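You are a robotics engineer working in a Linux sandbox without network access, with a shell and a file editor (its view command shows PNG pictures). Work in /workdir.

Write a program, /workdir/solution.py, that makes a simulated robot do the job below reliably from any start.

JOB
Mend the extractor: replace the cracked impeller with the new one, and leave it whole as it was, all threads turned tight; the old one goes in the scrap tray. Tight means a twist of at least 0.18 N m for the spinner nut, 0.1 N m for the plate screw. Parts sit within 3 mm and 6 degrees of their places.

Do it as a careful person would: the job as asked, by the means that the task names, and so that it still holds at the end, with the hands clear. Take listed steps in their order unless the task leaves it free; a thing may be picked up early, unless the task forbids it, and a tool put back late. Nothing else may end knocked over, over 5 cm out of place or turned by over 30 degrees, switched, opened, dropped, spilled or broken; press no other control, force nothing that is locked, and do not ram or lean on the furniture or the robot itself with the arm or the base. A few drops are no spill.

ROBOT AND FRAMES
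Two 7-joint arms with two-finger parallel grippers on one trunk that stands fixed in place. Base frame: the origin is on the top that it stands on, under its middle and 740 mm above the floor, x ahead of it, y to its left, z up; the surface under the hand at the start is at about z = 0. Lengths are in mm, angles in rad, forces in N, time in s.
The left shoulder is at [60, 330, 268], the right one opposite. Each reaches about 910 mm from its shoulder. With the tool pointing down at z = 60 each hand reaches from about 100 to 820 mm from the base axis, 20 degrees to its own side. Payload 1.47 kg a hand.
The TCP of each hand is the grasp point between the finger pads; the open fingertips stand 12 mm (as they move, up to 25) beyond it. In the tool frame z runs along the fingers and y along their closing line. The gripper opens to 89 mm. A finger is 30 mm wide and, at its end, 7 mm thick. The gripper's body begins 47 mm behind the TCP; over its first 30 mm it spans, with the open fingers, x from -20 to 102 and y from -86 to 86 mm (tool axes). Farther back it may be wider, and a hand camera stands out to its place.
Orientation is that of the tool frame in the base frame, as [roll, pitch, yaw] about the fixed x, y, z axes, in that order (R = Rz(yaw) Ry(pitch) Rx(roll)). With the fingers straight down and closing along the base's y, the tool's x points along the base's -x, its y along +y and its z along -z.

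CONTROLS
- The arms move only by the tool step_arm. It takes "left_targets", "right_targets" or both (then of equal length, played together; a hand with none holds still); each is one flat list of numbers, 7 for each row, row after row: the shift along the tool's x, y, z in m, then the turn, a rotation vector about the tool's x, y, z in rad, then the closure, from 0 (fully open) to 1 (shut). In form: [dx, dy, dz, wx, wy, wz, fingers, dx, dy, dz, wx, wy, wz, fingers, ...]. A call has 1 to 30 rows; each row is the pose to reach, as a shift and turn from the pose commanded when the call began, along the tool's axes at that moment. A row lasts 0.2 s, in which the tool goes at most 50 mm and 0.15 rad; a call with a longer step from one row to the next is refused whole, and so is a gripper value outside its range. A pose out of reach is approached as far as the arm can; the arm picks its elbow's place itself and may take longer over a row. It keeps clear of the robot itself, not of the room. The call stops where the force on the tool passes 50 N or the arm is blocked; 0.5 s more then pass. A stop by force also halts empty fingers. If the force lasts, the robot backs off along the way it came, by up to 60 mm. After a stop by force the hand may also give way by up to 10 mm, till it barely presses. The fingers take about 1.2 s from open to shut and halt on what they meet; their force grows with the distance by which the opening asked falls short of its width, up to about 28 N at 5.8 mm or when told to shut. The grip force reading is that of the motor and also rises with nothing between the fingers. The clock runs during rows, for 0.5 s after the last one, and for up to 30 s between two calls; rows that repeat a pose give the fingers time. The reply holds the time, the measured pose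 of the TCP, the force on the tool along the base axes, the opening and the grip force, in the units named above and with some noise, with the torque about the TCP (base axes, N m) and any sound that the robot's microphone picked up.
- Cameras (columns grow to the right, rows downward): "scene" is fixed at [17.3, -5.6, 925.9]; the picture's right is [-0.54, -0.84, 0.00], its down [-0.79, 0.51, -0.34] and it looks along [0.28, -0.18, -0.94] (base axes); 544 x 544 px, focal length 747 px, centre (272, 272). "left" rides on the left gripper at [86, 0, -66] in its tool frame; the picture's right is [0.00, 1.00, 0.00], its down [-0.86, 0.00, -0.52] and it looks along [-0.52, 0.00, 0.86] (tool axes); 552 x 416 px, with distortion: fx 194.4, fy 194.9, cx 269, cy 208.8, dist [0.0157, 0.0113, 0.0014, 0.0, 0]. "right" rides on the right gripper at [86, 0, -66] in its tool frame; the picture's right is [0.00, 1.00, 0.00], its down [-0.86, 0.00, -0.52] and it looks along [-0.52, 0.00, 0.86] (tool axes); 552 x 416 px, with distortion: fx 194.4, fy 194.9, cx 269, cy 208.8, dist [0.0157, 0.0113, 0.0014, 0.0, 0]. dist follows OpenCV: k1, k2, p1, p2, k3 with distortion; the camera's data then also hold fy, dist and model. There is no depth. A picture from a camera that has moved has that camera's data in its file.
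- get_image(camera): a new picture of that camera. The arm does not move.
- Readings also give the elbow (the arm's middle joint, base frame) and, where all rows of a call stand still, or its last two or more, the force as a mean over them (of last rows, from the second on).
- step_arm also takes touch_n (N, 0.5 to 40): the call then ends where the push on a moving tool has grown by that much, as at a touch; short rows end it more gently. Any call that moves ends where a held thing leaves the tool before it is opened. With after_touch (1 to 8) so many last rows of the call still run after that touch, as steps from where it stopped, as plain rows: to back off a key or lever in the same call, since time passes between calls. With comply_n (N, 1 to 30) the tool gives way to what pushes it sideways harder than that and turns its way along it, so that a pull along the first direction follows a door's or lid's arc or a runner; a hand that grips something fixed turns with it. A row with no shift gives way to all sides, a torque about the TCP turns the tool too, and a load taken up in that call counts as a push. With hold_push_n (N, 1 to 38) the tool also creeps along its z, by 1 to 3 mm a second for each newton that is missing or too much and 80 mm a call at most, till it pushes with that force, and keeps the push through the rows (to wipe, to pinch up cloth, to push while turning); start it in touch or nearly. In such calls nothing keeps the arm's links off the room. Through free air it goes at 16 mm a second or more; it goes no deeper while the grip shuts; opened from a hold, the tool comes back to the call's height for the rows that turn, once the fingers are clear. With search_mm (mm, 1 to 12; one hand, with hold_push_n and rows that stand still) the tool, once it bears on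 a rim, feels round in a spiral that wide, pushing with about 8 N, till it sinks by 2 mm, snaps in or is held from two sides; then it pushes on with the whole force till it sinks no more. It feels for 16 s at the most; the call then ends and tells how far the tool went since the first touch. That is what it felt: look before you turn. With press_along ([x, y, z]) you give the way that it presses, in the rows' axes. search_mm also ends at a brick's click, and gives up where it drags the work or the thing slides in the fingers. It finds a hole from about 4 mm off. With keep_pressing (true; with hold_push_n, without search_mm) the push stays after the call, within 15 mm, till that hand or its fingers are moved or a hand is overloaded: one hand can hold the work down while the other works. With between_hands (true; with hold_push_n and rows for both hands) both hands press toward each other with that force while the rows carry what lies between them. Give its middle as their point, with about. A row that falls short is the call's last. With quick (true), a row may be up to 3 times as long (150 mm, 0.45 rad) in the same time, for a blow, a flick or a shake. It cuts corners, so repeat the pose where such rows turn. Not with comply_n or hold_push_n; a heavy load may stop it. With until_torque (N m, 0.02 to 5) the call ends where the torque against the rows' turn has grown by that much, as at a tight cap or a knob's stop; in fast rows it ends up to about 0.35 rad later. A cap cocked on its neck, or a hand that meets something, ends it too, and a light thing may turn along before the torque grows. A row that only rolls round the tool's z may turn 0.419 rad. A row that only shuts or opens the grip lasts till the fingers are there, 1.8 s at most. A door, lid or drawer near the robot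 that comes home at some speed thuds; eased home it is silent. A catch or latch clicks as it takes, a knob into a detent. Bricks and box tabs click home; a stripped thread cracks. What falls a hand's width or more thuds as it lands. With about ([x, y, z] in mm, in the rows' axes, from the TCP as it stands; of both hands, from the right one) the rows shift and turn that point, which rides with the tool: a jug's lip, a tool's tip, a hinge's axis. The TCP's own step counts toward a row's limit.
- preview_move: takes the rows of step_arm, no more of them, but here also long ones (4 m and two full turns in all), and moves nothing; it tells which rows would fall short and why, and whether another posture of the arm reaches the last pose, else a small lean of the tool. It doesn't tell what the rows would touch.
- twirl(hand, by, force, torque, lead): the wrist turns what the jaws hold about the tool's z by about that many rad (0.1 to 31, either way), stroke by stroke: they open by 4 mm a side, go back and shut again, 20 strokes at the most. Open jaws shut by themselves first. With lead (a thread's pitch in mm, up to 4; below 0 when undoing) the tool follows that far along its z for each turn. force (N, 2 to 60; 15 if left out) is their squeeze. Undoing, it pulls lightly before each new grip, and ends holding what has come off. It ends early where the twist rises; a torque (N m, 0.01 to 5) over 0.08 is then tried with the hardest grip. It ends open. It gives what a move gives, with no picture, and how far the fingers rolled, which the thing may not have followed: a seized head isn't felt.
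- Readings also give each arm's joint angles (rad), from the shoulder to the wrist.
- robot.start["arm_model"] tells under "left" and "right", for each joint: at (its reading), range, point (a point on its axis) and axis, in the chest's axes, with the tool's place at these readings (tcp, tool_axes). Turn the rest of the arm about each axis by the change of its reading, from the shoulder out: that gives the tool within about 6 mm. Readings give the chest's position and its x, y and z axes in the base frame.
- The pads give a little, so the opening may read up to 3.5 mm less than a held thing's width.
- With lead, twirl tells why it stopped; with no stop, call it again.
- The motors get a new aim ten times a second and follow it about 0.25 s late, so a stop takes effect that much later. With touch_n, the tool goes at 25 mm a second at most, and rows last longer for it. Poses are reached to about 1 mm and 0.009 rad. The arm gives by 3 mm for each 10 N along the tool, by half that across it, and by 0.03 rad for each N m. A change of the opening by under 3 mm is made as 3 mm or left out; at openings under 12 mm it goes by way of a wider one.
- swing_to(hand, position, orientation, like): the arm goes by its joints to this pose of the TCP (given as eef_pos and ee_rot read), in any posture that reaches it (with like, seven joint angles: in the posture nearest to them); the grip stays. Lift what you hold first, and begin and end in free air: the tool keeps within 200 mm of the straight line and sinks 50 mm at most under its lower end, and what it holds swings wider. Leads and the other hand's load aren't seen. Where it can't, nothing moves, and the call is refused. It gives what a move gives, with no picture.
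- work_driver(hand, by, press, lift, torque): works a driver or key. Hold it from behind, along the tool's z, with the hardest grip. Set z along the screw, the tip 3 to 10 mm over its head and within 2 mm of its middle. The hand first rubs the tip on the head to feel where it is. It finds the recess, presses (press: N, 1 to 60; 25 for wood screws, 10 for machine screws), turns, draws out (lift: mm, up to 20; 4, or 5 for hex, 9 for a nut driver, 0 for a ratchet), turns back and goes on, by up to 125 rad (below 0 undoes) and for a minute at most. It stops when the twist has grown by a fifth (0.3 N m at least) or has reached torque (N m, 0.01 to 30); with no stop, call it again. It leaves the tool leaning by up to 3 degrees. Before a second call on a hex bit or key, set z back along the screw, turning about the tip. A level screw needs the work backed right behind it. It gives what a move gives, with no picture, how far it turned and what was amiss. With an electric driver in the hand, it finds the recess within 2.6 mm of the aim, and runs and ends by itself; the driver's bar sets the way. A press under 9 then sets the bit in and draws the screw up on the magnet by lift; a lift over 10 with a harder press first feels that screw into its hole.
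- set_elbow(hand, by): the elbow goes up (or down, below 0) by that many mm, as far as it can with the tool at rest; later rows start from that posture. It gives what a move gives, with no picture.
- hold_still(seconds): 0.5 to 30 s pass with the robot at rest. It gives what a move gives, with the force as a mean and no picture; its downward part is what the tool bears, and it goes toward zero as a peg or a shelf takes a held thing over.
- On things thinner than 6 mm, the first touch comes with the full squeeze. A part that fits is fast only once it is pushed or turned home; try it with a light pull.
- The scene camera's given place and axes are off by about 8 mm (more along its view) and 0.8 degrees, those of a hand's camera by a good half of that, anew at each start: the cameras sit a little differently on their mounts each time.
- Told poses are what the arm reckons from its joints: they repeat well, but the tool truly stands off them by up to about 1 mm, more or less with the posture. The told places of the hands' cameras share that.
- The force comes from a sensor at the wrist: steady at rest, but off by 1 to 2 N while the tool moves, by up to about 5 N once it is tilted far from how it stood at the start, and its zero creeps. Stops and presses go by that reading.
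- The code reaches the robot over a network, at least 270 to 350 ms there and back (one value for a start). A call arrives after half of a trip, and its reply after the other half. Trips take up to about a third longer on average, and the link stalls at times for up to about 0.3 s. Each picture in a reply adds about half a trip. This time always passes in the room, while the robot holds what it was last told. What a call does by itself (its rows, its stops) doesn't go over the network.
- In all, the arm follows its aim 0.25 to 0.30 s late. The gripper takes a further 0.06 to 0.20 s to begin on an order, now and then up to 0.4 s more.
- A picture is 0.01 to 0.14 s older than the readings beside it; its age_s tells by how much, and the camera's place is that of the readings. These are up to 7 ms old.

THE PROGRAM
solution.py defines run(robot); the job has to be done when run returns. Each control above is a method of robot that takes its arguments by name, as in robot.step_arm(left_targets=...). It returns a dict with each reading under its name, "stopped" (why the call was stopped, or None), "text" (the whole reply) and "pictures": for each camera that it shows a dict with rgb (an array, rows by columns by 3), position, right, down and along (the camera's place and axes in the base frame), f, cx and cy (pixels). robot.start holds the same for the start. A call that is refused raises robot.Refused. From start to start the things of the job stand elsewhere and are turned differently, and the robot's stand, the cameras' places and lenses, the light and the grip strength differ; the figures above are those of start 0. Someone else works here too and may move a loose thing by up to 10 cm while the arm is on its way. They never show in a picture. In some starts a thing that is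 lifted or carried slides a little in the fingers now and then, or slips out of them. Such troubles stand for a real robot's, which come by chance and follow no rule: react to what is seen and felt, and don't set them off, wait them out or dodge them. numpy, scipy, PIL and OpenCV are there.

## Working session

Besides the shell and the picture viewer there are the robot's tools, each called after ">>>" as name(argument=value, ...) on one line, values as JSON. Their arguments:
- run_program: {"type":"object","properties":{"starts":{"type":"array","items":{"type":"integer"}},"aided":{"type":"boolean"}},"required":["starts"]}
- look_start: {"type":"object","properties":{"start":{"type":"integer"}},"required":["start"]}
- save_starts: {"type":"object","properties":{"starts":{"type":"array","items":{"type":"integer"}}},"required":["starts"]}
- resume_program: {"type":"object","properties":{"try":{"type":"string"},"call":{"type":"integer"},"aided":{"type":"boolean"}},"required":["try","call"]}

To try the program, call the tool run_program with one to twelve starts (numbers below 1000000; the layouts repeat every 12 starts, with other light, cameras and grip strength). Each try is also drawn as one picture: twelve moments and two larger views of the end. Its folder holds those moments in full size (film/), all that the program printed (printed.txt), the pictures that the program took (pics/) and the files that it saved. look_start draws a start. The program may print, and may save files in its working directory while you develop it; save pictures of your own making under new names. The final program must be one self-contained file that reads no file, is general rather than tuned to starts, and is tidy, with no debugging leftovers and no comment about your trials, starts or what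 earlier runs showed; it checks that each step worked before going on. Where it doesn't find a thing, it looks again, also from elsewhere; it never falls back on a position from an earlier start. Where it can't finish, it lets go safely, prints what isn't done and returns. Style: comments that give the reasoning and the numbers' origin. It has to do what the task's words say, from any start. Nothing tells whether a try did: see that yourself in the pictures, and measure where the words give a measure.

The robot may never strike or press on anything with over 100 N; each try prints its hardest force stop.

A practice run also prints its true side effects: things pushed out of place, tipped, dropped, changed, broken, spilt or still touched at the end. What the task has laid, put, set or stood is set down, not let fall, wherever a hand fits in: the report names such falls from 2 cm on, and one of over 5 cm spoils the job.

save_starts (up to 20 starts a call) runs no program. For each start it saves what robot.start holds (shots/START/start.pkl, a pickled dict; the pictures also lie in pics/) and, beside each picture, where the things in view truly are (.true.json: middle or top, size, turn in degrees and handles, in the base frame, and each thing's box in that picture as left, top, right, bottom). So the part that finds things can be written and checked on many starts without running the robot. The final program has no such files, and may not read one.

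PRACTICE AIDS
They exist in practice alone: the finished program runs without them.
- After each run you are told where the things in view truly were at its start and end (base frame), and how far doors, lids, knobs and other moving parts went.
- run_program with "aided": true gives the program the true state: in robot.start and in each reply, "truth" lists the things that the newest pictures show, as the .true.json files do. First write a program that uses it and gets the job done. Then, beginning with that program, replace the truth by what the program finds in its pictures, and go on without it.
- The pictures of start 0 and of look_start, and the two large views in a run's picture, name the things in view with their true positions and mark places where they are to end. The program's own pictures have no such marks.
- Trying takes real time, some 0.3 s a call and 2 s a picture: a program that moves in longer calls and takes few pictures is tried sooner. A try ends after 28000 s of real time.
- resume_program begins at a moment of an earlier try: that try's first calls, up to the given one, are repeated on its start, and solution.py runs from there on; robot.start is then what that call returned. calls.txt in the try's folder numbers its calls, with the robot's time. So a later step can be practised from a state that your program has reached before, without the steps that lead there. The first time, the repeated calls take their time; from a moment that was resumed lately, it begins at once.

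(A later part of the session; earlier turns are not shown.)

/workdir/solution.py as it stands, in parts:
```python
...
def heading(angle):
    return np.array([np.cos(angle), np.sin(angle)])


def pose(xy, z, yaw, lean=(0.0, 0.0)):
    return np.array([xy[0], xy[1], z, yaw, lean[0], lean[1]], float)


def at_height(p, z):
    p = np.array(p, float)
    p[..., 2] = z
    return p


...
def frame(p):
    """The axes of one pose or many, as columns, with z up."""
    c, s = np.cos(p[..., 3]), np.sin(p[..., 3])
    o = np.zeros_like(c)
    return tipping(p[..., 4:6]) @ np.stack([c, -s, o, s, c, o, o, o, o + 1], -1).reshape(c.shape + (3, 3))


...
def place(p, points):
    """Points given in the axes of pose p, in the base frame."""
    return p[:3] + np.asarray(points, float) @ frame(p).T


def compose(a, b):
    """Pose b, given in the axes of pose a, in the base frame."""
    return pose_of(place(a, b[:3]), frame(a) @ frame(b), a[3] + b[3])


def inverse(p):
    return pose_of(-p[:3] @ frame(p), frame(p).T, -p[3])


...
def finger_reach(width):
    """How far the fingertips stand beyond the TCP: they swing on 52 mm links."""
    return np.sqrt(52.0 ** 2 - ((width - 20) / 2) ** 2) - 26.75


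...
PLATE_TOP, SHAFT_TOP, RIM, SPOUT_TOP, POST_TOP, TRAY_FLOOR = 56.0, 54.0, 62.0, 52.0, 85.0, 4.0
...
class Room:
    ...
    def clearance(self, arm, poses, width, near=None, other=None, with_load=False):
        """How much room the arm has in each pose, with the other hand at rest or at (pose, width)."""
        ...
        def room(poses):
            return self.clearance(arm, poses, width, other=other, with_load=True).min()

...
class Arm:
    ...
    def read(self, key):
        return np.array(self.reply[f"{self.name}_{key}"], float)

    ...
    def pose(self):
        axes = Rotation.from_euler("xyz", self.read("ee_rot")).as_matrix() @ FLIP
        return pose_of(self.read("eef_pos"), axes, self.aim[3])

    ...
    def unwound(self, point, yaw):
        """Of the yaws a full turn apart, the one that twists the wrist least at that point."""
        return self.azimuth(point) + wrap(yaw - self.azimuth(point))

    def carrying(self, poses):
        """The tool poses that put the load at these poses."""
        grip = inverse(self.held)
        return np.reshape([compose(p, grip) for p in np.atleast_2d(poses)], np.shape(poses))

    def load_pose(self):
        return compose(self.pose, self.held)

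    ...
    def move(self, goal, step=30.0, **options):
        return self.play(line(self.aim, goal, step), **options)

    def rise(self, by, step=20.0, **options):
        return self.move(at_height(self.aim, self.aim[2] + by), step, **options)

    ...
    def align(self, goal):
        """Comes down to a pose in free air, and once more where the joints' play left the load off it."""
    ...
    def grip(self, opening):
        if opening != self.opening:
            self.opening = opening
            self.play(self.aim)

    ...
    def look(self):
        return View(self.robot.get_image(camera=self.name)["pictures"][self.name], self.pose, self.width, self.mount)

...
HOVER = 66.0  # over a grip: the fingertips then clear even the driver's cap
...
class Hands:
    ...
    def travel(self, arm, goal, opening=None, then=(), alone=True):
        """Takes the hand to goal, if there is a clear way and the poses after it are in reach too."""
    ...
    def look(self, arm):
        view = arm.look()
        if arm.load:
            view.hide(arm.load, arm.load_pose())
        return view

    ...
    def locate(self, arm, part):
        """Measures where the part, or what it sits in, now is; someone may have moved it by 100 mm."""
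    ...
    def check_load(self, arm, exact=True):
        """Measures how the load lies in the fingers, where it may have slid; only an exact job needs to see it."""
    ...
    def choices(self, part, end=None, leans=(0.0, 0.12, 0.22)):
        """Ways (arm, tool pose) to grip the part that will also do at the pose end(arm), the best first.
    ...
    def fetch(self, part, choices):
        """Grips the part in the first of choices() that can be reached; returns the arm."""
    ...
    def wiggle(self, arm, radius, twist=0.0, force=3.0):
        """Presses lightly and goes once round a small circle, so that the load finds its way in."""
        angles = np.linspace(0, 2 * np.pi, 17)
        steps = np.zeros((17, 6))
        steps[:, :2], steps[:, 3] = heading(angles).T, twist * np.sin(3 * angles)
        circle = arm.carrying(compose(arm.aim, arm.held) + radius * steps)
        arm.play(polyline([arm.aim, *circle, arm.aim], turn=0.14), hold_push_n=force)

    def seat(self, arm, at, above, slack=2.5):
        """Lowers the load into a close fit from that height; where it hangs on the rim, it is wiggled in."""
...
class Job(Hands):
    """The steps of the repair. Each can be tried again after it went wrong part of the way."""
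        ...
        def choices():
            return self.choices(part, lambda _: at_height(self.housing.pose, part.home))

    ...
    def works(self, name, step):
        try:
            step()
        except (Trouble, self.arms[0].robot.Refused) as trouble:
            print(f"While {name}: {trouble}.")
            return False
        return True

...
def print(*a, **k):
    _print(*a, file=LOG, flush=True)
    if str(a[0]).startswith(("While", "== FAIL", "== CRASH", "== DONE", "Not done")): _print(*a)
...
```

View /workdir/dev/v1.png

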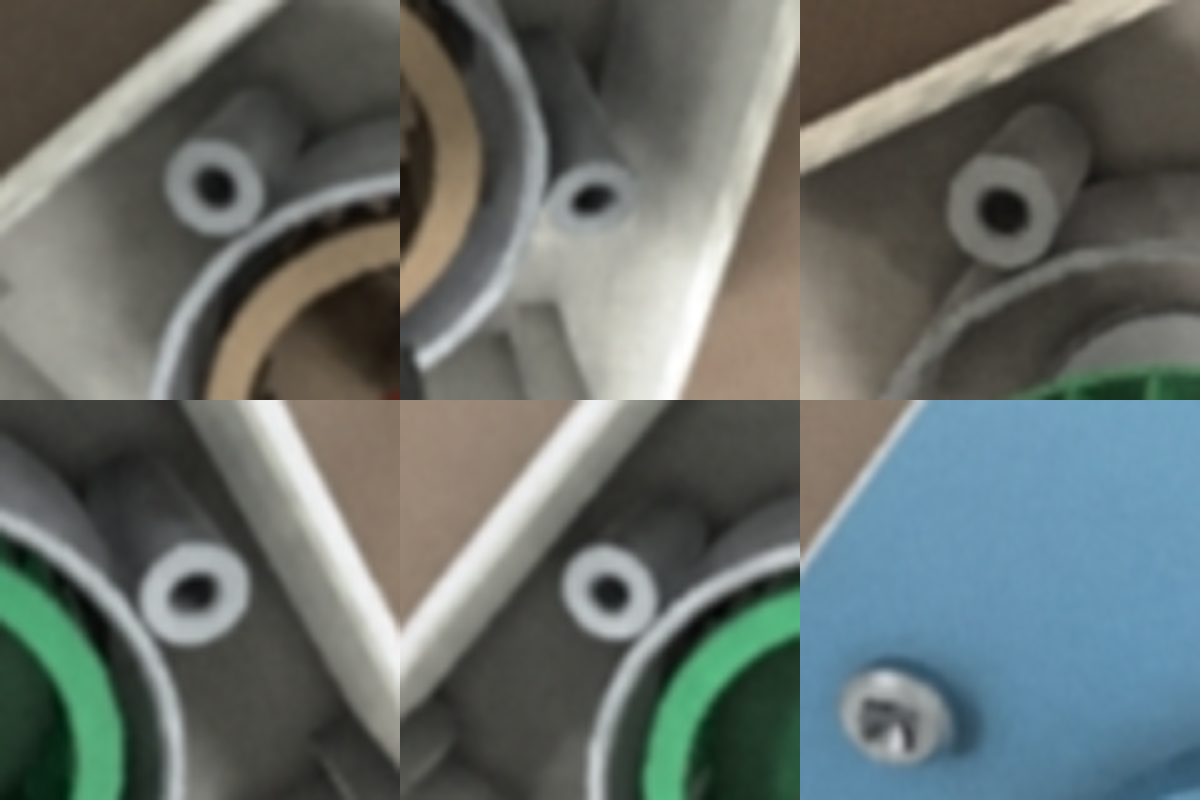

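View /workdir/dev/v2.png

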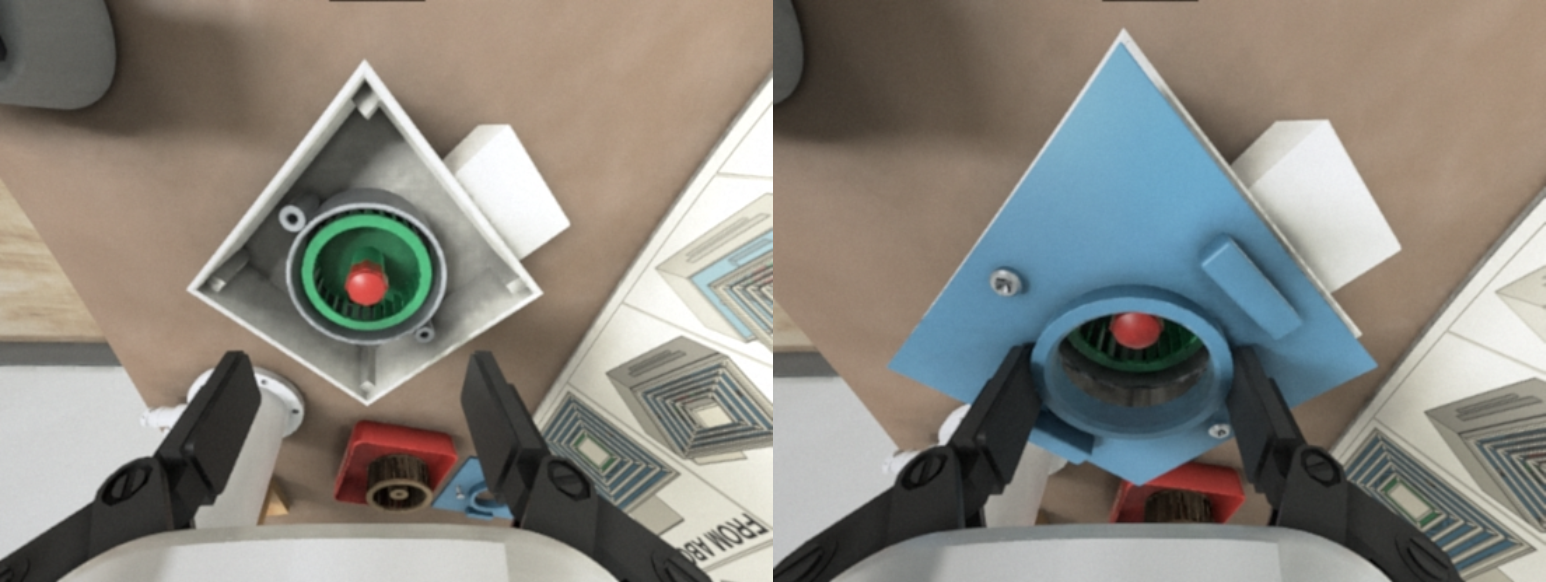

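```bash
cd /workdir; cat > dev/x_seat2.py <<'E'

def xseat(job):
    robot = job.arms[0].robot
    rng = np.random.default_rng(int(abs(job.housing.pose[:2]).sum()))
    def get(): return job.fetch(job.plate, lambda: job.choices(job.plate, lambda _: at_height(job.housing.pose, 52)))
    arm = get()
    def T(tag, look=True):
        if look: arm.look()
        sc = sorted(((np.r_[t["centre"]] - job.housing.pose[:3]) @ frame(job.housing.pose)).round().tolist() + [t["tilt"]] for t in TRUTH.get("plate screw", []))
        pl = [(t["centre"][2] - 7, t["tilt"]) for t in TRUTH.get("inlet plate", [])]
        print("X   %-12s z %.1f F %.1f screws %s plate %s" % (tag, arm.load_pose()[2] if arm.load else 0, arm.push, [[int(v) for v in s] for s in sc], pl))
        return max([s[3] for s in sc] + [0])
    def S(tag): print("X   %-12s z %.1f F %s %s" % (tag, arm.load_pose()[2], np.round(arm.read("ft_force"), 1), " ".join(x for x in arm.reply["text"].split("\n") if x.startswith("heard"))))
    def press(at, first=True):
        if first: arm.align(arm.carrying(at_height(at, RIM + 2.5)))
        for radius in (0.5, 1.0, 1.5, 2.2, 3.0):
            job.wiggle(arm, radius, 0.010); S("wiggle")
            if arm.load_pose()[2] < 54.5: return True
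        return False
    def fine(at):
        arm.align(arm.carrying(at_height(at, RIM + 2.5)))
        for z in (59.5, 56.5):
            arm.rise(z - compose(arm.aim, arm.held)[2], 0.7); T("down")
            if arm.push > 2: break
        return press(at, False)
    def old(at):
        try: job.seat(arm, at, RIM + 4)
        except Trouble: return False
        return True
    def pinch():
        H = job.housing.pose
        for sx in (1, -1):
            for turn in (0.6, -0.6, 0.6):
                S0 = place(H, (61.2 * sx, 0, 0)); out = H[3] + (0 if sx > 0 else np.pi) + turn
                spot = S0[:2] + 6 * heading(out)
                yaws = [arm.unwound(spot, out + k * np.pi) for k in (0, 1)]
                yaw = max(yaws, key=lambda y: min(job.room.clearance(arm, pose(spot, 88, y), 32, H)[0], 25) - 3 * abs(y - arm.aim[3]))
                tool = pose(spot, 62.8 + finger_reach(16), yaw)
                if not job.travel(arm, at_height(tool, tool[2] + 14), 32, [tool]): print("X   no way to pinch"); continue
                arm.align(at_height(tool, tool[2] + 9))
                hit = arm.rise(-9, 3, touch_n=3)
                if not hit: arm.grip(12); arm.grip(32)
                arm.rise(14, 5)
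                T("pinch%+d %s" % (sx, "HIT" if hit else ""))
    at = at_height(job.housing.pose, 52); at[3] = compose(arm.aim, arm.held)[3]
    T("first"); recovered = 0
    for trial in range(13):
        if trial == 1:
            arm.rise(5, 1.0)
            for n in range(11):
                arm.rise(1.0); S("yank")
        arm.rise(RIM + 12 - compose(arm.aim, arm.held)[2], 1.0)
        try: job.check_load(arm)
        except Trouble as e: print("X   load", e)
        tilt = T("lifted", False)
        off = np.r_[rng.normal(0, 0.5, 2), 0, rng.normal(0, 0.004), 0, 0]
        way = old if trial >= 10 else (fine, press)[trial % 2]
        print("X trial", trial, way.__name__, np.round(off[:4] * [1, 1, 1, 57.3], 1), "before", tilt)
        ok = way(at + off); arm.move(arm.pose); arm.grip(89)
        tilt = T("after " + str(ok))
        if tilt > 12:
            arm.load = None; arm.rise(HOVER, 15); job.locate(arm, job.housing); pinch(); arm.rise(HOVER, 15)
            recovered += 1
            if T("cured?") > 12 or recovered > 2: break
        if tilt > 12 or not ok or trial % 4 == 3:
            if arm.load: arm.load = None; arm.rise(HOVER, 15)
            arm = get(); at = at_height(job.housing.pose, 52); at[3] = compose(arm.aim, arm.held)[3]
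        else:
            arm.move(pose(arm.pose, 72.5, arm.pose[3])); arm.grip(0)
            arm.held = inverse(pose((0, 0), 20.5, -arm.held[3])); job.check_load(arm); at = pose(arm.load_pose(), 52, arm.load_pose()[3]); arm.move(arm.pose)
    arm.grip(89); arm.load = None; arm.rise(HOVER, 15)
_steps = Job.steps
def steps(self):
    s = _steps(self); return s[:3] + [("xseat", lambda: xseat(self))]
Job.steps = steps
_attempt = Job.attempt
Job.attempt = lambda self, name, step: self.works(name, step) if name == "xseat" else _attempt(self, name, step)
E
./build.sh 99; cat dev/x_seat2.py >> solution.py; python3 -c "import solution"; cat build.sh
```

```text
#!/bin/bash
# build.sh final | build.sh STOP [run start step]
cd /workdir
if [ "$1" = final ]; then cat src/*.py > solution.py; else
cat src/*.py dev/wrap.py > solution.py
echo "STOP = ${1:-99}" >> solution.py
if [ -n "$2" ]; then python3 - "$2" "$3" "$4" >> solution.py <<'P'
import sys,pickle
r,s,k=map(int,sys.argv[1:4]); c,b=pickle.load(open(f'/workdir/runs/{r:03d}_start{s}/snaps.pkl','rb'))[k]
print('RESUME =',(b,k)); print('call',c,file=sys.stderr)
P
else echo "RESUME = None" >> solution.py; fi; fi
python3 -m pyflakes solution.py 2>/dev/null; python3 -c "import ast;ast.parse(open('/workdir/solution.py').read())"
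```

```bash
cd /workdir; cat src/d_room.py
```

```text
# ---------------------------------------------------------------------------------- the room

MAP = grid((160, 0), (500, 760), 5, 0)  # all of the table that a hand can reach
EASEL = (210.0, 193.0, 265.0)  # the leaflet's easel: half width, depth, height


def table_map(views):
    """Which cells of MAP show bare table, and which were seen at all.

    The table's colour is the commonest one ahead of the robot. Ratios of colours stay the same
    in shadow, and tell it from the stand and everything white. The floor is much like it, so the
    map ends where the smooth area does: at the step in brightness along the table's edges.
    """
    ahead = (MAP[..., 0] > 100) & (MAP[..., 0] < 340) & (np.abs(MAP[..., 1]) < 450)
    seen, bare, smooth = np.zeros((3, *MAP.shape[:2]))
    for view in views:
        pixels = view.project(MAP)
        visible = view.sees(pixels)
        image = np.log(cv2.GaussianBlur(view.rgb, (0, 0), 1.2) + 5)
        steps = view.sample(cv2.morphologyEx(image[..., 1], cv2.MORPH_GRADIENT, np.ones((5, 5))), pixels)
        red, green, blue = np.moveaxis(view.sample(image, pixels), -1, 0)
        colour = np.stack([red - green, green - blue, green], -1)
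        off = colour - np.median(colour[visible & ahead], 0)
        alike = visible & np.all(np.abs(off - [0.01, 0.01, -0.25]) < [0.055, 0.08, 0.8], -1)
        seen += visible
        bare += alike
        smooth += alike & (steps < 0.09)

    def area(votes):  # a cell may be hidden from most sides
        cells = ndimage.binary_opening(votes >= np.maximum(0.3 * seen, 1), np.ones((4, 4)))
        labels, _ = ndimage.label(cells)
        return np.isin(labels, labels[ahead & cells])

    core = area(smooth)
    rows, columns = (np.flatnonzero(core.sum(axis) > 35) for axis in (1, 0))
    bounds = np.zeros_like(core)
    bounds[rows[0]:rows[-1] + 1, columns[0]:columns[-1] + 1] = True
    return area(bare * bounds), seen > 0


def find_easel(table, seen):
    """The middle of the easel's front foot, with yaw pointing to its back, and the match's score.

    In the table map it is the one straight-edged blank of its width with table on three sides.
    """
    signs = np.where(table, -1, 1).astype(np.float32) * seen
    spots = grid((0, 0), 260, 5, 0)
    best = (0.0, None)
    for yaw in np.arange(0, 2 * np.pi, 0.04):
        x, y = np.moveaxis(np.abs((spots @ frame(pose((0, 0), 0, yaw)))[..., :2] - [40, 0]), -1, 0)
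        inside = (x < 40) & (y < EASEL[0])
        front = ~inside & (y < EASEL[0]) & (x < 70) & (spots[..., :2] @ heading(yaw) < 0)
        ends = (x < 40) & (y >= EASEL[0]) & (y < EASEL[0] + 40)
        shape = inside / inside.sum() - 0.6 * front / front.sum() - 0.4 * ends / ends.sum()
        match = cv2.filter2D(signs, -1, shape.astype(np.float32) / 2, borderType=cv2.BORDER_CONSTANT)
        cell = np.unravel_index(match.argmax(), match.shape)
        if match[cell] > best[0]:
            best = (float(match[cell]), pose(MAP[cell], 0, yaw))
    return best[1], best[0]


def find_stand(views, stand):
    """The stand's pose, and in how many pictures the driver shows in it.

    The driver is the one upright thing that is red at its cap, dark below and red again at its
    collar. The stand's base then lies on that side of it where the pictures show most wood.
    """
    votes = 0
    for view in views:
        pixels = [view.project(MAP + [0, 0, z]) for z in (205, 160, 124)]
        cap, shank, collar = (view.sample(view.plane("red"), p) for p in pixels)
        dark = 110 + view.sample(view.plane("dark"), pixels[1])
        likeness = np.min([cap / 70, collar / 50, dark / 30, (30 - shank) / 20], 0).clip(0, 1) * view.sees(pixels[0])
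        votes += cv2.blur(cv2.dilate(cv2.blur(np.float32(likeness), (3, 3)), np.ones((4, 4), np.uint8)), (4, 4))
    bore = MAP[np.unravel_index(votes.argmax(), votes.shape)]
    base = grid((0, 0), stand.half - 5, 8, 12).reshape(-1, 3)

    def wood(at):
        pixels = [(view, view.project(place(at, base))) for view in views]
        return np.mean(np.concatenate([[0]] + [view.sample(view.plane("wood"), p)[view.sees(p)] for view, p in pixels]))

    poses = [compose(pose(bore, 0, yaw), pose(np.negative(BORE), 0, 0)) for yaw in np.arange(-np.pi, np.pi, 0.1)]
    return max(poses, key=wood), float(votes.max())


def find_spout(views, at):
    """Of the four quarter turns of the fan's pose, the one that puts the spout where the pictures show it."""
    x, y, half_x, half_y, top = SPOUT
    spots = grid((x, y + 8), (half_x + 14, half_y + 6), 3, top).reshape(-1, 3)
    out = np.max(np.abs(spots[:, :2] - [x, y]) - [half_x, half_y], 1)

    def contrast(turned):
        gains = [0]
        for view in views:
            pixels = view.project(place(turned, spots))
            white, seen = view.sample(view.plane("white"), pixels), view.sees(pixels)
            if seen.mean() > 0.8:
                gains.append(white[seen & (out < -4)].mean() - white[seen & (out > 4)].mean())
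        return np.mean(gains)

    return max((at + [0, 0, 0, k * QUARTER, 0, 0] for k in range(4)), key=contrast)


def hand_balls(width):
    """Balls (x, y, height over the TCP, radius) that fill the hand, its camera and the wrist."""
    side, tip = width / 2, 15 - finger_reach(width)
    return np.array([(0, s * y, z, r) for s in (-1, 1) for y, z, r in
                     ((side, tip, 15), (side + 8, 22, 16), (side + 22, 47, 22), (34, 85, 32))]
                    + [(0, 0, 78, 42), (0, 0, 125, 48), (0, 0, 175, 48), (0, 0, 235, 52),
                       (86, 0, 70, 22), (60, 0, 108, 18)], float)


def arm_balls(arm, poses, width):
    """Centres (pose, ball, xyz) and radii of balls on the hand and the forearm, and the arm's slack.

    The slack is how far each pose lies inside the arm's range, in mm or the like. The wrist
    stands 247 over the TCP and 76 toward the shoulder; upper arm and forearm are 298 and 351
    long. With the wrist under 150 from the shoulder the elbow is at its stop, and the arm then
    swings it out sideways, where these balls no longer tell where it is.
    """
    axes, hand = frame(poses), hand_balls(width)
    up = axes[..., 2]
    wrist = poses[:, :3] + 247 * up
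    out = (wrist - arm.shoulder) * [1, 1, 0]
    radius = np.linalg.norm(out, axis=1)
    out /= radius[:, None] + 1e-9
    azimuth = np.arctan2(out[:, 1], out[:, 0])
    wrist -= 76 * (out - np.sum(out * up, 1, keepdims=True) * up)
    offset = wrist - arm.shoulder
    span = np.linalg.norm(offset, axis=1)
    rise = (np.arctan2(offset[:, 2], np.sum(offset * out, 1))
            + np.arccos(np.clip((298 ** 2 + span ** 2 - 351 ** 2) / (2 * 298 * span), -1, 1)))
    elbow = arm.shoulder + 298 * (np.cos(rise)[:, None] * out + np.sin(rise)[:, None] * [0, 0, 1])
    forearm = wrist[:, None] + np.linspace(0, 1, 5)[:, None] * (elbow - wrist)[:, None]
    centres = np.concatenate([poses[:, None, :3] + hand[:, :3] @ axes.transpose(0, 2, 1), forearm], 1)
    twist = np.abs(poses[:, 3] - azimuth)
    slack = np.min([640 - span, 2 * (span - 150), 600 * (2.66 - rise), 100 * (3.3 - twist), 100 * (2.7 - np.abs(azimuth))], 0)
    return centres, np.r_[hand[:, 3], np.full(5, 58.0)], slack


def rod_distance(points, a, b):
    a, along = np.array(a, float), np.subtract(b, a)
    t = np.clip((points - a) @ along / (along @ along), 0, 1)
    return np.linalg.norm(points - a - t[..., None] * along, axis=-1)


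def base_distance(points, arm):
    return rod_distance(points, arm.shoulder * [1, 1, 0], arm.shoulder + [0, 0, 20]) - 66


class Room:
    """Everything that a hand or its load must keep clear of."""

    def __init__(self, arms, parts):
        self.arms, self.parts = arms, parts
        self.easel = self.table = None
        self.walls = (-np.inf, np.inf, np.inf)
        self.known_free = max(arm.aim[0] for arm in arms) + 50  # no wall stands where a hand started

    def survey(self, views):
        """Maps the table's top and the easel, once the parts are known."""
        self.easel, self.walls = None, (-np.inf, np.inf, np.inf)
        self.table, seen = table_map(views)
        hidden = self.distance(MAP) < 20
        easel, score = find_easel(self.table, seen & ~hidden)
        self.easel = easel if score > 0.72 else None
        x, y, _ = MAP[self.table].T
        self.walls = y.min(), y.max(), max(x.max(), self.known_free)  # one may stand at each edge
        self.table |= hidden & np.all((MAP >= [x.min(), y.min(), 0]) & (MAP <= [x.max(), y.max(), 0]), -1)

    def table_room(self, points):
        """How far the points lie inside the bare table."""
        cells = np.round((points[..., 1::-1] - MAP[0, 0, 1::-1]) / 5)
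        room = 5 * ndimage.distance_transform_edt(np.pad(self.table, 1))
        return ndimage.map_coordinates(room, np.moveaxis(cells + 1, -1, 0), order=0)

    def distance(self, points, near=None, bases=True):
        """From points to the nearest fixture or part, but for held parts and those stacked at near."""
        right, left, ahead = self.walls
        gaps = [points[..., 1] - right, left - points[..., 1], ahead - points[..., 0]]
        boxes = [(pose((0, 0), 0, 0), (-22, 0, 84, 45, 112))]  # the foot and plate of the robot's mast
        for part in self.parts:
            at, held = part.at, any(arm.load is part for arm in self.arms)
            if at is None or held:
                continue
            if near is None or cdist([at[:2]], np.atleast_2d(near)[:, :2]).min() > max(0.7 * part.half[0], 30):
                boxes += [(at, box) for box in part.boxes]
        for at, (x, y, half_x, half_y, top) in boxes:
            flat = points[..., :2] - at[:2]
            out = np.stack([np.abs(flat @ heading(at[3]) - x) - half_x,
                            np.abs(flat @ heading(at[3] + QUARTER) - y) - half_y, points[..., 2] - at[2] - top])
            gaps.append(np.linalg.norm(np.maximum(out, 0), axis=0) + np.minimum(out.max(0), 0))
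        if self.easel is not None:
            half, depth, height = EASEL
            flat = points[..., :2] - self.easel[:2]
            back, aside = flat @ heading(self.easel[3]), flat @ heading(self.easel[3] + QUARTER)
            over = (points[..., 2] * depth - back * height) / np.hypot(depth, height)
            gaps.append(np.max([np.abs(aside) - half, over, -back, points[..., 2] - height], 0) - 5)
        gaps.append(rod_distance(points, (0, 0, 100), (-150, 0, 800)) - 24)  # the mast's pole
        gaps += [base_distance(points, arm) for arm in self.arms if bases]
        return np.min(gaps, 0)

    def clearance(self, arm, poses, width, near=None, other=None, with_load=False):
        """How much room the arm has in each pose, with the other hand at rest or at (pose, width)."""
        poses = np.atleast_2d(poses)
        centres, radii, slack = arm_balls(arm, poses, width)
        if with_load and arm.load is not None:
            outline = place(arm.held, arm.load.outline)
            centres = np.concatenate([poses[:, None, :3] + outline @ frame(poses).transpose(0, 2, 1), centres], 1)
            radii = np.r_[np.zeros(len(outline)), radii]
        other_pose, other_width = other or (arm.other.rest, OPEN)
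        theirs, sizes, _ = arm_balls(arm.other, other_pose[None], other_width)
        # Its upper arm starts from a link that stands out toward the robot's middle.
        link = arm.other.shoulder + [*(80 * heading(arm.other.azimuth(other_pose) - arm.other.side * QUARTER)), 5]
        theirs = np.vstack([theirs[0], np.linspace(link, theirs[0, -1], 4)])
        between = cdist(centres.reshape(-1, 3), theirs) - np.r_[sizes, np.full(4, 60)]
        own = base_distance(centres, arm)
        own[:, -5:] = np.inf  # the forearm folds over its own base as far as the elbow's stop lets it
        gaps = np.min([self.distance(centres, near, bases=False), own, base_distance(centres, arm.other),
                       between.min(1).reshape(own.shape)], 0) - radii
        return np.minimum(gaps.min(1), slack)

    def routes(self, arm, start, goal, width, other):
        """Clear ways past the other hand at (pose, width) as lists of corners, the quickest first; low ones for a load."""
        def room(poses):
            return self.clearance(arm, poses, width, other=other, with_load=True).min()

        margin = min(12.0, room([start, goal]) - 1)
        low, top = sorted([start[2], goal[2]])
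        levels = [top] + [z for z in np.arange(100, 420, 40.0) if z > low and abs(z - top) > 10]
        ways = [[start, goal], [start, at_height(start, goal[2]), goal], [start, at_height(goal, start[2]), goal]]
        widest = max(abs(start[1]), abs(goal[1]), 330)
        for z in levels:
            ends = at_height(start, z), at_height(goal, z)
            ways.append([start, *ends, goal])
            for x in (150, 230, 310, 390):
                for y in np.arange(-480.0, 481, 80):
                    if abs(y) <= widest:
                        for yaw in ((start[3] + goal[3]) / 2, arm.azimuth((x, y))):
                            ways.append([start, ends[0], pose((x, y), z, yaw), ends[1], goal])

        def cost(way):
            steps = np.diff(way, axis=0)
            rows = np.maximum(np.linalg.norm(steps[:, :3], axis=1) / 40, np.linalg.norm(steps[:, 3:], axis=1) / 0.14)
            return np.sum(rows + 1.5 * (rows > 0)) + (way[1][2] / 15 if arm.load is not None and len(way) > 3 else 0)

        for way in sorted(ways, key=cost):
            if room(way) >= margin and room(polyline(way, 15, 0.15)) >= margin:
                yield way

    def free_spots(self, arm, part, near, turn):
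        """Poses for the part on bare table, within the arm's easy reach, nearest to near first.

        turn is the part's yaw in the hand, which faces away from its shoulder, more or less.
        """
        spots = MAP[::4, ::4].reshape(-1, 3)
        reach = arm.radius(spots.T)
        spots = spots[(reach > 220) & (reach < 620) & (spots[:, 0] > 80) & (self.table_room(spots) > 50)]
        poses = np.array([pose(spot, 0, arm.azimuth(spot) + turn + aside) for spot in spots for aside in (0, 0.5, -0.5)])
        poses = poses.reshape(-1, 6)
        cover = np.vstack([part.outline, part.outline / 2, [(0, 0, 0)]])
        cover = poses[:, None, :3] + cover @ frame(poses).transpose(0, 2, 1)
        room = np.minimum(self.table_room(cover), self.distance(cover)).min(1, initial=40)
        cost = np.linalg.norm(poses[:, :2] - near[:2], axis=1) - 6 * room
        for at in poses[np.argsort(cost + 1e4 * (room < 18), kind="stable")][:np.sum(room >= 18)]:
            tool = pose(at, part.grip_height, at[3] - turn)
            if self.clearance(arm, [tool, tool + [0, 0, 90, 0, 0, 0]], OPEN).min() > 20:
                yield at

    def slides(self, housing, margin):
        """Ways along which the fan can be slid, as lists of shifts from where it is, the shortest first."""
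        start, shifts = housing.pose, grid((0, 0), 200, 10, 0)
        outline = place(start, np.vstack([housing.outline, square(SPOUT[2:4], 0, 3)[0] + [*SPOUT[:2], 0]]))
        points = shifts[:, :, None] + outline
        room, first = self.distance(points, start).min(-1), (len(shifts) // 2,) * 2
        free = (room >= min(room[first] - 1, margin)) & (self.table_room(points) > 0).all(-1)
        ways = [[first]]
        for way in ways:
            yield [pose(shifts[cell], 0, 0) for cell in way]
            for step in ((0, 1), (1, 0), (0, -1), (-1, 0), (1, 1), (-1, 1), (1, -1), (-1, -1)):
                cell = tuple(np.clip(np.add(way[-1], step), 0, len(shifts) - 1))
                if free[cell] and cell != first:
                    free[cell] = False
                    ways.append([*way, cell])
```

>>> run_program(starts=[120,121,122,123,124,125,126,127,128,129,130,131], aided=true)

```text
start 120: the program ran to its end; ended at 691 s after 369 calls; force stops 0; side effects: none; picture: runs/045_start120/film.png
truly, at the start (base frame, mm): fan housing middle [237.0, -176.0, 31.0], turned -102.0 degrees; new impeller middle [190.0, 25.0, 17.0], turned -106.0 degrees; inlet plate middle [220.0, -173.0, 59.0], turned -102.0 degrees; plate screw middle [208.0, -233.0, 51.0], turned -102.0 degrees; fan grille middle [220.0, -173.0, 73.0], turned -102.0 degrees; cracked impeller middle [220.0, -173.0, 29.0], turned -102.0 degrees; fan leaflet middle [525.0, -156.0, 133.0], turned -93.0 degrees; scrap tray middle [234.0, -389.0, 15.0], turned -109.0 degrees
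truly, at the end (base frame, mm): fan housing middle [221.0, -167.0, 31.0], turned -84.0 degrees; new impeller middle [190.0, 25.0, 17.0], turned -106.0 degrees; inlet plate middle [205.0, -169.0, 59.0], turned -84.0 degrees; spinner nut middle [204.0, -168.0, 52.0], turned -84.0 degrees; plate screw middle [198.0, -108.0, 57.0], turned 104.0 degrees; plate screw middle [213.0, -231.0, 58.0], turned 163.0 degrees; fan grille middle [319.0, 159.0, 16.0], turned -33.0 degrees; cracked impeller middle [204.0, -168.0, 29.0], turned -84.0 degrees; scrap tray top [234.0, -389.0, 4.0], turned -109.0 degrees; fan leaflet middle [525.0, -156.0, 133.0], turned -93.0 degrees; scrap tray middle [234.0, -389.0, 15.0], turned -109.0 degrees; cross screwdriver middle [92.0, -512.0, 114.0], turned -127.0 degrees
== DONE

start 121: the program ran to its end; ended at 605 s after 318 calls; force stops 0; side effects: none; picture: runs/045_start121/film.png
truly, at the start (base frame, mm): fan housing middle [175.0, -135.0, 31.0], turned -29.0 degrees; new impeller middle [182.0, 126.0, 17.0], turned -155.0 degrees; inlet plate middle [167.0, -150.0, 59.0], turned -29.0 degrees; spinner nut middle [167.0, -150.0, 52.0], turned -29.0 degrees; fan grille middle [167.0, -150.0, 73.0], turned -29.0 degrees; cracked impeller middle [167.0, -150.0, 29.0], turned -29.0 degrees; scrap tray top [322.0, -402.0, 4.0], turned -68.0 degrees; fan leaflet middle [492.0, -60.0, 133.0], turned -77.0 degrees; scrap tray middle [322.0, -402.0, 15.0], turned -68.0 degrees; screwdriver stand middle [112.0, -503.0, 43.0], turned -85.0 degrees
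truly, at the end (base frame, mm): fan housing middle [175.0, -136.0, 31.0], turned -30.0 degrees; new impeller middle [182.0, 126.0, 17.0], turned -155.0 degrees; inlet plate middle [166.0, -151.0, 59.0], turned -30.0 degrees; spinner nut middle [166.0, -151.0, 52.0], turned -30.0 degrees; plate screw middle [111.0, -119.0, 58.0], turned 172.0 degrees; plate screw middle [217.0, -180.0, 57.0], turned 93.0 degrees; fan grille middle [420.0, -601.0, 16.0], turned -66.0 degrees; cracked impeller middle [166.0, -151.0, 29.0], turned -30.0 degrees; scrap tray top [322.0, -402.0, 4.0], turned -68.0 degrees; cross screwdriver middle [137.0, -472.0, 114.0], turned -88.0 degrees; fan leaflet middle [492.0, -60.0, 133.0], turned -77.0 degrees; scrap tray middle [322.0, -402.0, 15.0], turned -68.0 degrees; screwdriver stand middle [112.0, -503.0, 43.0], turned -85.0 degrees
== DONE

start 122: the program ran to its end; ended at 1107 s after 542 calls; force stops 0; side effects: none; picture: runs/045_start122/film.png
truly, at the start (base frame, mm): fan housing middle [193.0, -96.0, 31.0], turned -77.0 degrees; new impeller middle [158.0, 90.0, 17.0], turned -149.0 degrees; inlet plate middle [176.0, -100.0, 59.0], turned -77.0 degrees; fan grille middle [176.0, -100.0, 73.0], turned -77.0 degrees; cracked impeller middle [176.0, -100.0, 29.0], turned -77.0 degrees; scrap tray top [313.0, -310.0, 4.0], turned -108.0 degrees; fan leaflet middle [460.0, 16.0, 133.0], turned -94.0 degrees; scrap tray middle [313.0, -310.0, 15.0], turned -108.0 degrees
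truly, at the end (base frame, mm): fan housing middle [201.0, -108.0, 31.0], turned -78.0 degrees; new impeller middle [158.0, 90.0, 17.0], turned -149.0 degrees; inlet plate middle [183.0, -111.0, 66.0], turned -77.0 degrees; spinner nut middle [184.0, -112.0, 52.0], turned -78.0 degrees; plate screw middle [171.0, -52.0, 60.0], turned 127.0 degrees; plate screw middle [204.0, -168.0, 55.0], turned 12.0 degrees; fan grille middle [301.0, 360.0, 16.0], turned 36.0 degrees; cracked impeller middle [184.0, -112.0, 29.0], turned -78.0 degrees; scrap tray top [313.0, -310.0, 4.0], turned -108.0 degrees; scrap tray middle [313.0, -310.0, 15.0], turned -108.0 degrees; fan leaflet middle [460.0, 16.0, 133.0], turned -94.0 degrees; cross screwdriver middle [113.0, -427.0, 114.0], turned -82.0 degrees; screwdriver stand middle [87.0, -456.0, 43.0], turned -89.0 degrees
While xseat: the fingers don't get hold of the plate.
== FAILED xseat

start 123: the program ran to its end; ended at 879 s after 407 calls; force stops 0; side effects: none; picture: runs/045_start123/film.png
truly, at the start (base frame, mm): fan housing middle [184.0, -141.0, 31.0], turned -97.0 degrees; new impeller middle [214.0, 71.0, 17.0], turned 61.0 degrees; inlet plate middle [167.0, -139.0, 59.0], turned -97.0 degrees; spinner nut middle [167.0, -139.0, 52.0], turned -97.0 degrees; plate screw middle [159.0, -199.0, 51.0], turned -97.0 degrees; fan grille middle [167.0, -139.0, 73.0], turned -97.0 degrees; cracked impeller middle [167.0, -139.0, 29.0], turned -97.0 degrees; scrap tray top [239.0, -436.0, 4.0], turned -75.0 degrees; scrap tray middle [239.0, -436.0, 15.0], turned -75.0 degrees; cross screwdriver middle [61.0, -460.0, 114.0], turned -66.0 degrees; fan leaflet middle [496.0, -272.0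, 133.0], turned -79.0 degrees; screwdriver stand middle [51.0, -499.0, 43.0], turned -61.0 degrees
truly, at the end (base frame, mm): fan housing middle [186.0, -144.0, 31.0], turned -97.0 degrees; new impeller middle [214.0, 71.0, 17.0], turned 61.0 degrees; inlet plate middle [169.0, -142.0, 59.0], turned -97.0 degrees; spinner nut middle [169.0, -141.0, 52.0], turned -97.0 degrees; plate screw middle [177.0, -81.0, 57.0], turned 44.0 degrees; plate screw middle [165.0, -197.0, 59.0], turned -143.0 degrees; fan grille middle [400.0, 81.0, 16.0], turned -101.0 degrees; cracked impeller middle [169.0, -141.0, 29.0], turned -97.0 degrees; scrap tray top [239.0, -436.0, 4.0], turned -75.0 degrees; fan leaflet middle [496.0, -272.0, 133.0], turned -79.0 degrees; cross screwdriver middle [60.0, -461.0, 114.0], turned -57.0 degrees; scrap tray middle [239.0, -436.0, 15.0], turned -75.0 degrees
== DONE

start 124: the program ran to its end; ended at 729 s after 380 calls; force stops 0; side effects: none; picture: runs/045_start124/film.png
truly, at the start (base frame, mm): fan housing middle [241.0, -50.0, 31.0], turned 51.0 degrees; new impeller middle [10.0, -165.0, 17.0], turned -151.0 degrees; inlet plate middle [255.0, -61.0, 59.0], turned 51.0 degrees; spinner nut middle [255.0, -61.0, 52.0], turned 51.0 degrees; plate screw middle [293.0, -13.0, 51.0], turned 51.0 degrees; fan grille middle [255.0, -61.0, 73.0], turned 51.0 degrees; cracked impeller middle [255.0, -61.0, 29.0], turned 51.0 degrees; scrap tray top [126.0, 174.0, 4.0], turned 95.0 degrees; cross screwdriver middle [292.0, 350.0, 114.0], turned 117.0 degrees
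truly, at the end (base frame, mm): fan housing middle [244.0, -56.0, 31.0], turned 50.0 degrees; new impeller middle [10.0, -165.0, 17.0], turned -151.0 degrees; inlet plate middle [256.0, -66.0, 59.0], turned 50.0 degrees; spinner nut middle [257.0, -67.0, 52.0], turned 51.0 degrees; plate screw middle [216.0, -114.0, 57.0], turned 35.0 degrees; plate screw middle [296.0, -20.0, 57.0], turned -135.0 degrees; fan grille middle [299.0, 160.0, 16.0], turned 93.0 degrees; cracked impeller middle [257.0, -67.0, 29.0], turned 50.0 degrees; scrap tray top [126.0, 174.0, 4.0], turned 95.0 degrees; scrap tray middle [126.0, 174.0, 15.0], turned 95.0 degrees; fan leaflet middle [-168.0, 16.0, 133.0], turned 91.0 degrees
== DONE

start 125: the program ran to its end; ended at 859 s after 465 calls; force stops 0; side effects: none; picture: runs/045_start125/film.png
truly, at the start (base frame, mm): fan housing middle [230.0, -57.0, 31.0], turned -110.0 degrees; new impeller middle [121.0, 131.0, 17.0], turned 90.0 degrees; inlet plate middle [214.0, -51.0, 59.0], turned -110.0 degrees; spinner nut middle [214.0, -51.0, 52.0], turned -110.0 degrees; plate screw middle [235.0, 6.0, 51.0], turned -110.0 degrees; fan grille middle [214.0, -51.0, 73.0], turned -110.0 degrees; cracked impeller middle [214.0, -51.0, 29.0], turned -110.0 degrees; scrap tray top [241.0, -305.0, 4.0], turned -89.0 degrees; cross screwdriver middle [196.0, -435.0, 114.0], turned -89.0 degrees; fan leaflet middle [483.0, -150.0, 133.0], turned -94.0 degrees; screwdriver stand middle [172.0, -467.0, 43.0], turned -84.0 degrees
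truly, at the end (base frame, mm): fan housing middle [236.0, -53.0, 31.0], turned -111.0 degrees; new impeller middle [121.0, 131.0, 17.0], turned 90.0 degrees; inlet plate middle [220.0, -47.0, 59.0], turned -111.0 degrees; spinner nut middle [220.0, -47.0, 52.0], turned -111.0 degrees; plate screw middle [265.0, -12.0, 60.0], turned 30.0 degrees; plate screw middle [196.0, -104.0, 57.0], turned 67.0 degrees; fan grille middle [299.0, 179.0, 16.0], turned -61.0 degrees; cracked impeller middle [220.0, -47.0, 29.0], turned -111.0 degrees; scrap tray top [241.0, -305.0, 4.0], turned -89.0 degrees; fan leaflet middle [483.0, -150.0, 133.0], turned -94.0 degrees; scrap tray middle [241.0, -305.0, 15.0], turned -89.0 degrees
== DONE

start 126: the program ran to its end; ended at 641 s after 347 calls; force stops 0; side effects: none; picture: runs/045_start126/film.png
truly, at the start (base frame, mm): fan housing middle [185.0, -31.0, 31.0], turned -36.0 degrees; new impeller middle [210.0, 236.0, 17.0], turned -102.0 degrees; inlet plate middle [175.0, -45.0, 59.0], turned -36.0 degrees; fan grille middle [175.0, -45.0, 73.0], turned -36.0 degrees; cracked impeller middle [175.0, -45.0, 29.0], turned -36.0 degrees; scrap tray top [270.0, -271.0, 4.0], turned -83.0 degrees; fan leaflet middle [495.0, -136.0, 133.0], turned -89.0 degrees; screwdriver stand middle [170.0, -449.0, 43.0], turned -93.0 degrees; scrap tray middle [270.0, -271.0, 15.0], turned -83.0 degrees
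truly, at the end (base frame, mm): fan housing middle [189.0, -29.0, 31.0], turned -37.0 degrees; new impeller middle [210.0, 236.0, 17.0], turned -102.0 degrees; inlet plate middle [179.0, -43.0, 59.0], turned -37.0 degrees; spinner nut middle [179.0, -43.0, 52.0], turned -37.0 degrees; plate screw middle [128.0, -6.0, 57.0], turned 70.0 degrees; plate screw middle [227.0, -80.0, 57.0], turned 91.0 degrees; fan grille middle [360.0, 201.0, 16.0], turned -91.0 degrees; cracked impeller middle [179.0, -43.0, 29.0], turned -37.0 degrees; scrap tray top [270.0, -271.0, 4.0], turned -83.0 degrees; scrap tray middle [270.0, -271.0, 15.0], turned -83.0 degrees; fan leaflet middle [495.0, -136.0, 133.0], turned -89.0 degrees; cross screwdriver middle [196.0, -421.0, 114.0], turned -77.0 degrees
== DONE

start 127: the program ran to its end; ended at 811 s after 400 calls; force stops 0; side effects: none; picture: runs/045_start127/film.png
truly, at the start (base frame, mm): fan housing middle [85.0, 158.0, 31.0], turned -96.0 degrees; new impeller middle [265.0, 260.0, 17.0], turned -82.0 degrees; inlet plate middle [67.0, 160.0, 59.0], turned -96.0 degrees; fan grille middle [67.0, 160.0, 73.0], turned -96.0 degrees; cracked impeller middle [67.0, 160.0, 29.0], turned -96.0 degrees; scrap tray top [276.0, -66.0, 4.0], turned -104.0 degrees; fan leaflet middle [486.0, 38.0, 133.0], turned -94.0 degrees; scrap tray middle [276.0, -66.0, 15.0], turned -104.0 degrees
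truly, at the end (base frame, mm): fan housing middle [186.0, 118.0, 31.0], turned -95.0 degrees; new impeller middle [265.0, 260.0, 17.0], turned -82.0 degrees; inlet plate middle [168.0, 119.0, 59.0], turned -95.0 degrees; spinner nut middle [169.0, 119.0, 52.0], turned -95.0 degrees; plate screw middle [172.0, 178.0, 58.0], turned -122.0 degrees; plate screw middle [163.0, 59.0, 57.0], turned -137.0 degrees; fan grille middle [280.0, 441.0, 16.0], turned -2.0 degrees; cracked impeller middle [169.0, 119.0, 29.0], turned -95.0 degrees; scrap tray top [276.0, -66.0, 4.0], turned -104.0 degrees; scrap tray middle [276.0, -66.0, 15.0], turned -104.0 degrees; cross screwdriver middle [60.0, -107.0, 114.0], turned -58.0 degrees; fan leaflet middle [486.0, 38.0, 133.0], turned -94.0 degrees; screwdriver stand middle [55.0, -147.0, 43.0], turned -52.0 degrees
While xseat: left hand: a pose was out of reach.
== FAILED xseat

start 128: the program ran to its end; ended at 630 s after 327 calls; force stops 0; side effects: none; picture: runs/045_start128/film.png
truly, at the start (base frame, mm): fan housing middle [204.0, -123.0, 31.0], turned -44.0 degrees; new impeller middle [289.0, 82.0, 17.0], turned 147.0 degrees; inlet plate middle [192.0, -135.0, 59.0], turned -44.0 degrees; spinner nut middle [192.0, -135.0, 52.0], turned -44.0 degrees; plate screw middle [148.0, -93.0, 51.0], turned -44.0 degrees; plate screw middle [235.0, -178.0, 51.0], turned -44.0 degrees; fan grille middle [192.0, -135.0, 73.0], turned -44.0 degrees; cracked impeller middle [192.0, -135.0, 29.0], turned -44.0 degrees; scrap tray top [233.0, -438.0, 4.0], turned -102.0 degrees; fan leaflet middle [504.0, -170.0, 133.0], turned -93.0 degrees; scrap tray middle [233.0, -438.0, 15.0], turned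 -102.0 degrees
truly, at the end (base frame, mm): fan housing middle [208.0, -126.0, 31.0], turned -44.0 degrees; new impeller middle [289.0, 82.0, 17.0], turned 147.0 degrees; inlet plate middle [197.0, -139.0, 59.0], turned -44.0 degrees; spinner nut middle [196.0, -139.0, 52.0], turned -44.0 degrees; plate screw middle [152.0, -97.0, 57.0], turned 122.0 degrees; plate screw middle [238.0, -181.0, 58.0], turned 93.0 degrees; fan grille middle [140.0, 140.0, 16.0], turned -100.0 degrees; cracked impeller middle [196.0, -139.0, 29.0], turned -44.0 degrees; scrap tray top [233.0, -438.0, 4.0], turned -102.0 degrees; fan leaflet middle [504.0, -170.0, 133.0], turned -93.0 degrees; scrap tray middle [233.0, -438.0, 15.0], turned -102.0 degrees
== DONE

start 129: the program ran to its end; ended at 716 s after 376 calls; force stops 0; side effects: none; picture: runs/045_start129/film.png
truly, at the start (base frame, mm): fan housing middle [191.0, 111.0, 31.0], turned -97.0 degrees; new impeller middle [216.0, 406.0, 17.0], turned -167.0 degrees; inlet plate middle [174.0, 113.0, 59.0], turned -97.0 degrees; spinner nut middle [174.0, 113.0, 52.0], turned -97.0 degrees; fan grille middle [174.0, 113.0, 73.0], turned -97.0 degrees; cracked impeller middle [174.0, 113.0, 29.0], turned -97.0 degrees; scrap tray top [246.0, -119.0, 4.0], turned -90.0 degrees; fan leaflet middle [472.0, 102.0, 133.0], turned -99.0 degrees; cross screwdriver middle [133.0, -106.0, 114.0], turned -97.0 degrees; scrap tray middle [246.0, -119.0, 15.0], turned -90.0 degrees
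truly, at the end (base frame, mm): fan housing middle [193.0, 110.0, 31.0], turned -100.0 degrees; new impeller middle [216.0, 406.0, 17.0], turned -167.0 degrees; inlet plate middle [176.0, 112.0, 59.0], turned -100.0 degrees; spinner nut middle [176.0, 113.0, 52.0], turned -100.0 degrees; plate screw middle [187.0, 173.0, 57.0], turned 83.0 degrees; plate screw middle [169.0, 56.0, 59.0], turned 159.0 degrees; fan grille middle [379.0, 480.0, 16.0], turned 25.0 degrees; cracked impeller middle [176.0, 113.0, 29.0], turned -100.0 degrees; scrap tray top [246.0, -119.0, 4.0], turned -90.0 degrees; cross screwdriver middle [132.0, -105.0, 114.0], turned -83.0 degrees; fan leaflet middle [472.0, 102.0, 133.0], turned -99.0 degrees; screwdriver stand middle [105.0, -134.0, 43.0], turned -92.0 degrees; scrap tray middle [246.0, -119.0, 15.0], turned -90.0 degrees
== DONE

start 130: the program ran to its end; ended at 879 s after 423 calls; force stops 0; side effects: none; picture: runs/045_start130/film.png
truly, at the start (base frame, mm): fan housing middle [89.0, -154.0, 31.0], turned -87.0 degrees; new impeller middle [133.0, 2.0, 17.0], turned 165.0 degrees; inlet plate middle [72.0, -155.0, 59.0], turned -87.0 degrees; fan grille middle [72.0, -155.0, 73.0], turned -87.0 degrees; cracked impeller middle [72.0, -155.0, 29.0], turned -87.0 degrees; scrap tray top [227.0, -358.0, 4.0], turned -82.0 degrees; fan leaflet middle [437.0, -250.0, 133.0], turned -85.0 degrees; scrap tray middle [227.0, -358.0, 15.0], turned -82.0 degrees; screwdriver stand middle [43.0, -494.0, 43.0], turned -90.0 degrees
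truly, at the end (base frame, mm): fan housing middle [170.0, -154.0, 31.0], turned -87.0 degrees; new impeller middle [133.0, 2.0, 17.0], turned 165.0 degrees; inlet plate middle [153.0, -155.0, 59.0], turned -87.0 degrees; spinner nut middle [152.0, -155.0, 52.0], turned -87.0 degrees; plate screw middle [148.0, -91.0, 59.0], turned 121.0 degrees; plate screw middle [155.0, -216.0, 57.0], turned -140.0 degrees; fan grille middle [299.0, 79.0, 16.0], turned -75.0 degrees; cracked impeller middle [152.0, -155.0, 29.0], turned -87.0 degrees; scrap tray top [227.0, -358.0, 4.0], turned -82.0 degrees; scrap tray middle [227.0, -358.0, 15.0], turned -82.0 degrees; cross screwdriver middle [69.0, -463.0, 114.0], turned -84.0 degrees; fan leaflet middle [437.0, -250.0, 133.0], turned -85.0 degrees; screwdriver stand middle [43.0, -494.0, 43.0], turned -90.0 degrees
While xseat: left hand: a pose was out of reach.
== FAILED xseat

start 131: the program ran to its end; ended at 836 s after 435 calls; force stops 0; side effects: none; picture: runs/045_start131/film.png
truly, at the start (base frame, mm): fan housing middle [231.0, -185.0, 31.0], turned -87.0 degrees; new impeller middle [176.0, 11.0, 17.0], turned 114.0 degrees; inlet plate middle [214.0, -186.0, 59.0], turned -87.0 degrees; spinner nut middle [214.0, -186.0, 52.0], turned -87.0 degrees; plate screw middle [211.0, -125.0, 51.0], turned -87.0 degrees; fan grille middle [214.0, -186.0, 73.0], turned -87.0 degrees; cracked impeller middle [214.0, -186.0, 29.0], turned -87.0 degrees; scrap tray top [271.0, -408.0, 4.0], turned -91.0 degrees; fan leaflet middle [497.0, -119.0, 133.0], turned -84.0 degrees; scrap tray middle [271.0, -408.0, 15.0], turned -91.0 degrees; screwdriver stand middle [98.0, -518.0, 43.0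], turned -82.0 degrees
truly, at the end (base frame, mm): fan housing middle [240.0, -195.0, 31.0], turned -89.0 degrees; new impeller middle [176.0, 11.0, 17.0], turned 114.0 degrees; inlet plate middle [223.0, -195.0, 59.0], turned -89.0 degrees; spinner nut middle [223.0, -195.0, 52.0], turned -89.0 degrees; plate screw middle [222.0, -134.0, 57.0], turned -19.0 degrees; plate screw middle [222.0, -258.0, 58.0], turned 32.0 degrees; fan grille middle [280.0, 160.0, 16.0], turned -114.0 degrees; cracked impeller middle [223.0, -195.0, 29.0], turned -89.0 degrees; scrap tray top [271.0, -408.0, 4.0], turned -91.0 degrees; fan leaflet middle [497.0, -119.0, 133.0], turned -84.0 degrees; scrap tray middle [271.0, -408.0, 15.0], turned -91.0 degrees; cross screwdriver middle [119.0, -484.0, 114.0], turned -79.0 degrees; screwdriver stand middle [98.0, -518.0, 43.0], turned -81.0 degrees
== DONE
```

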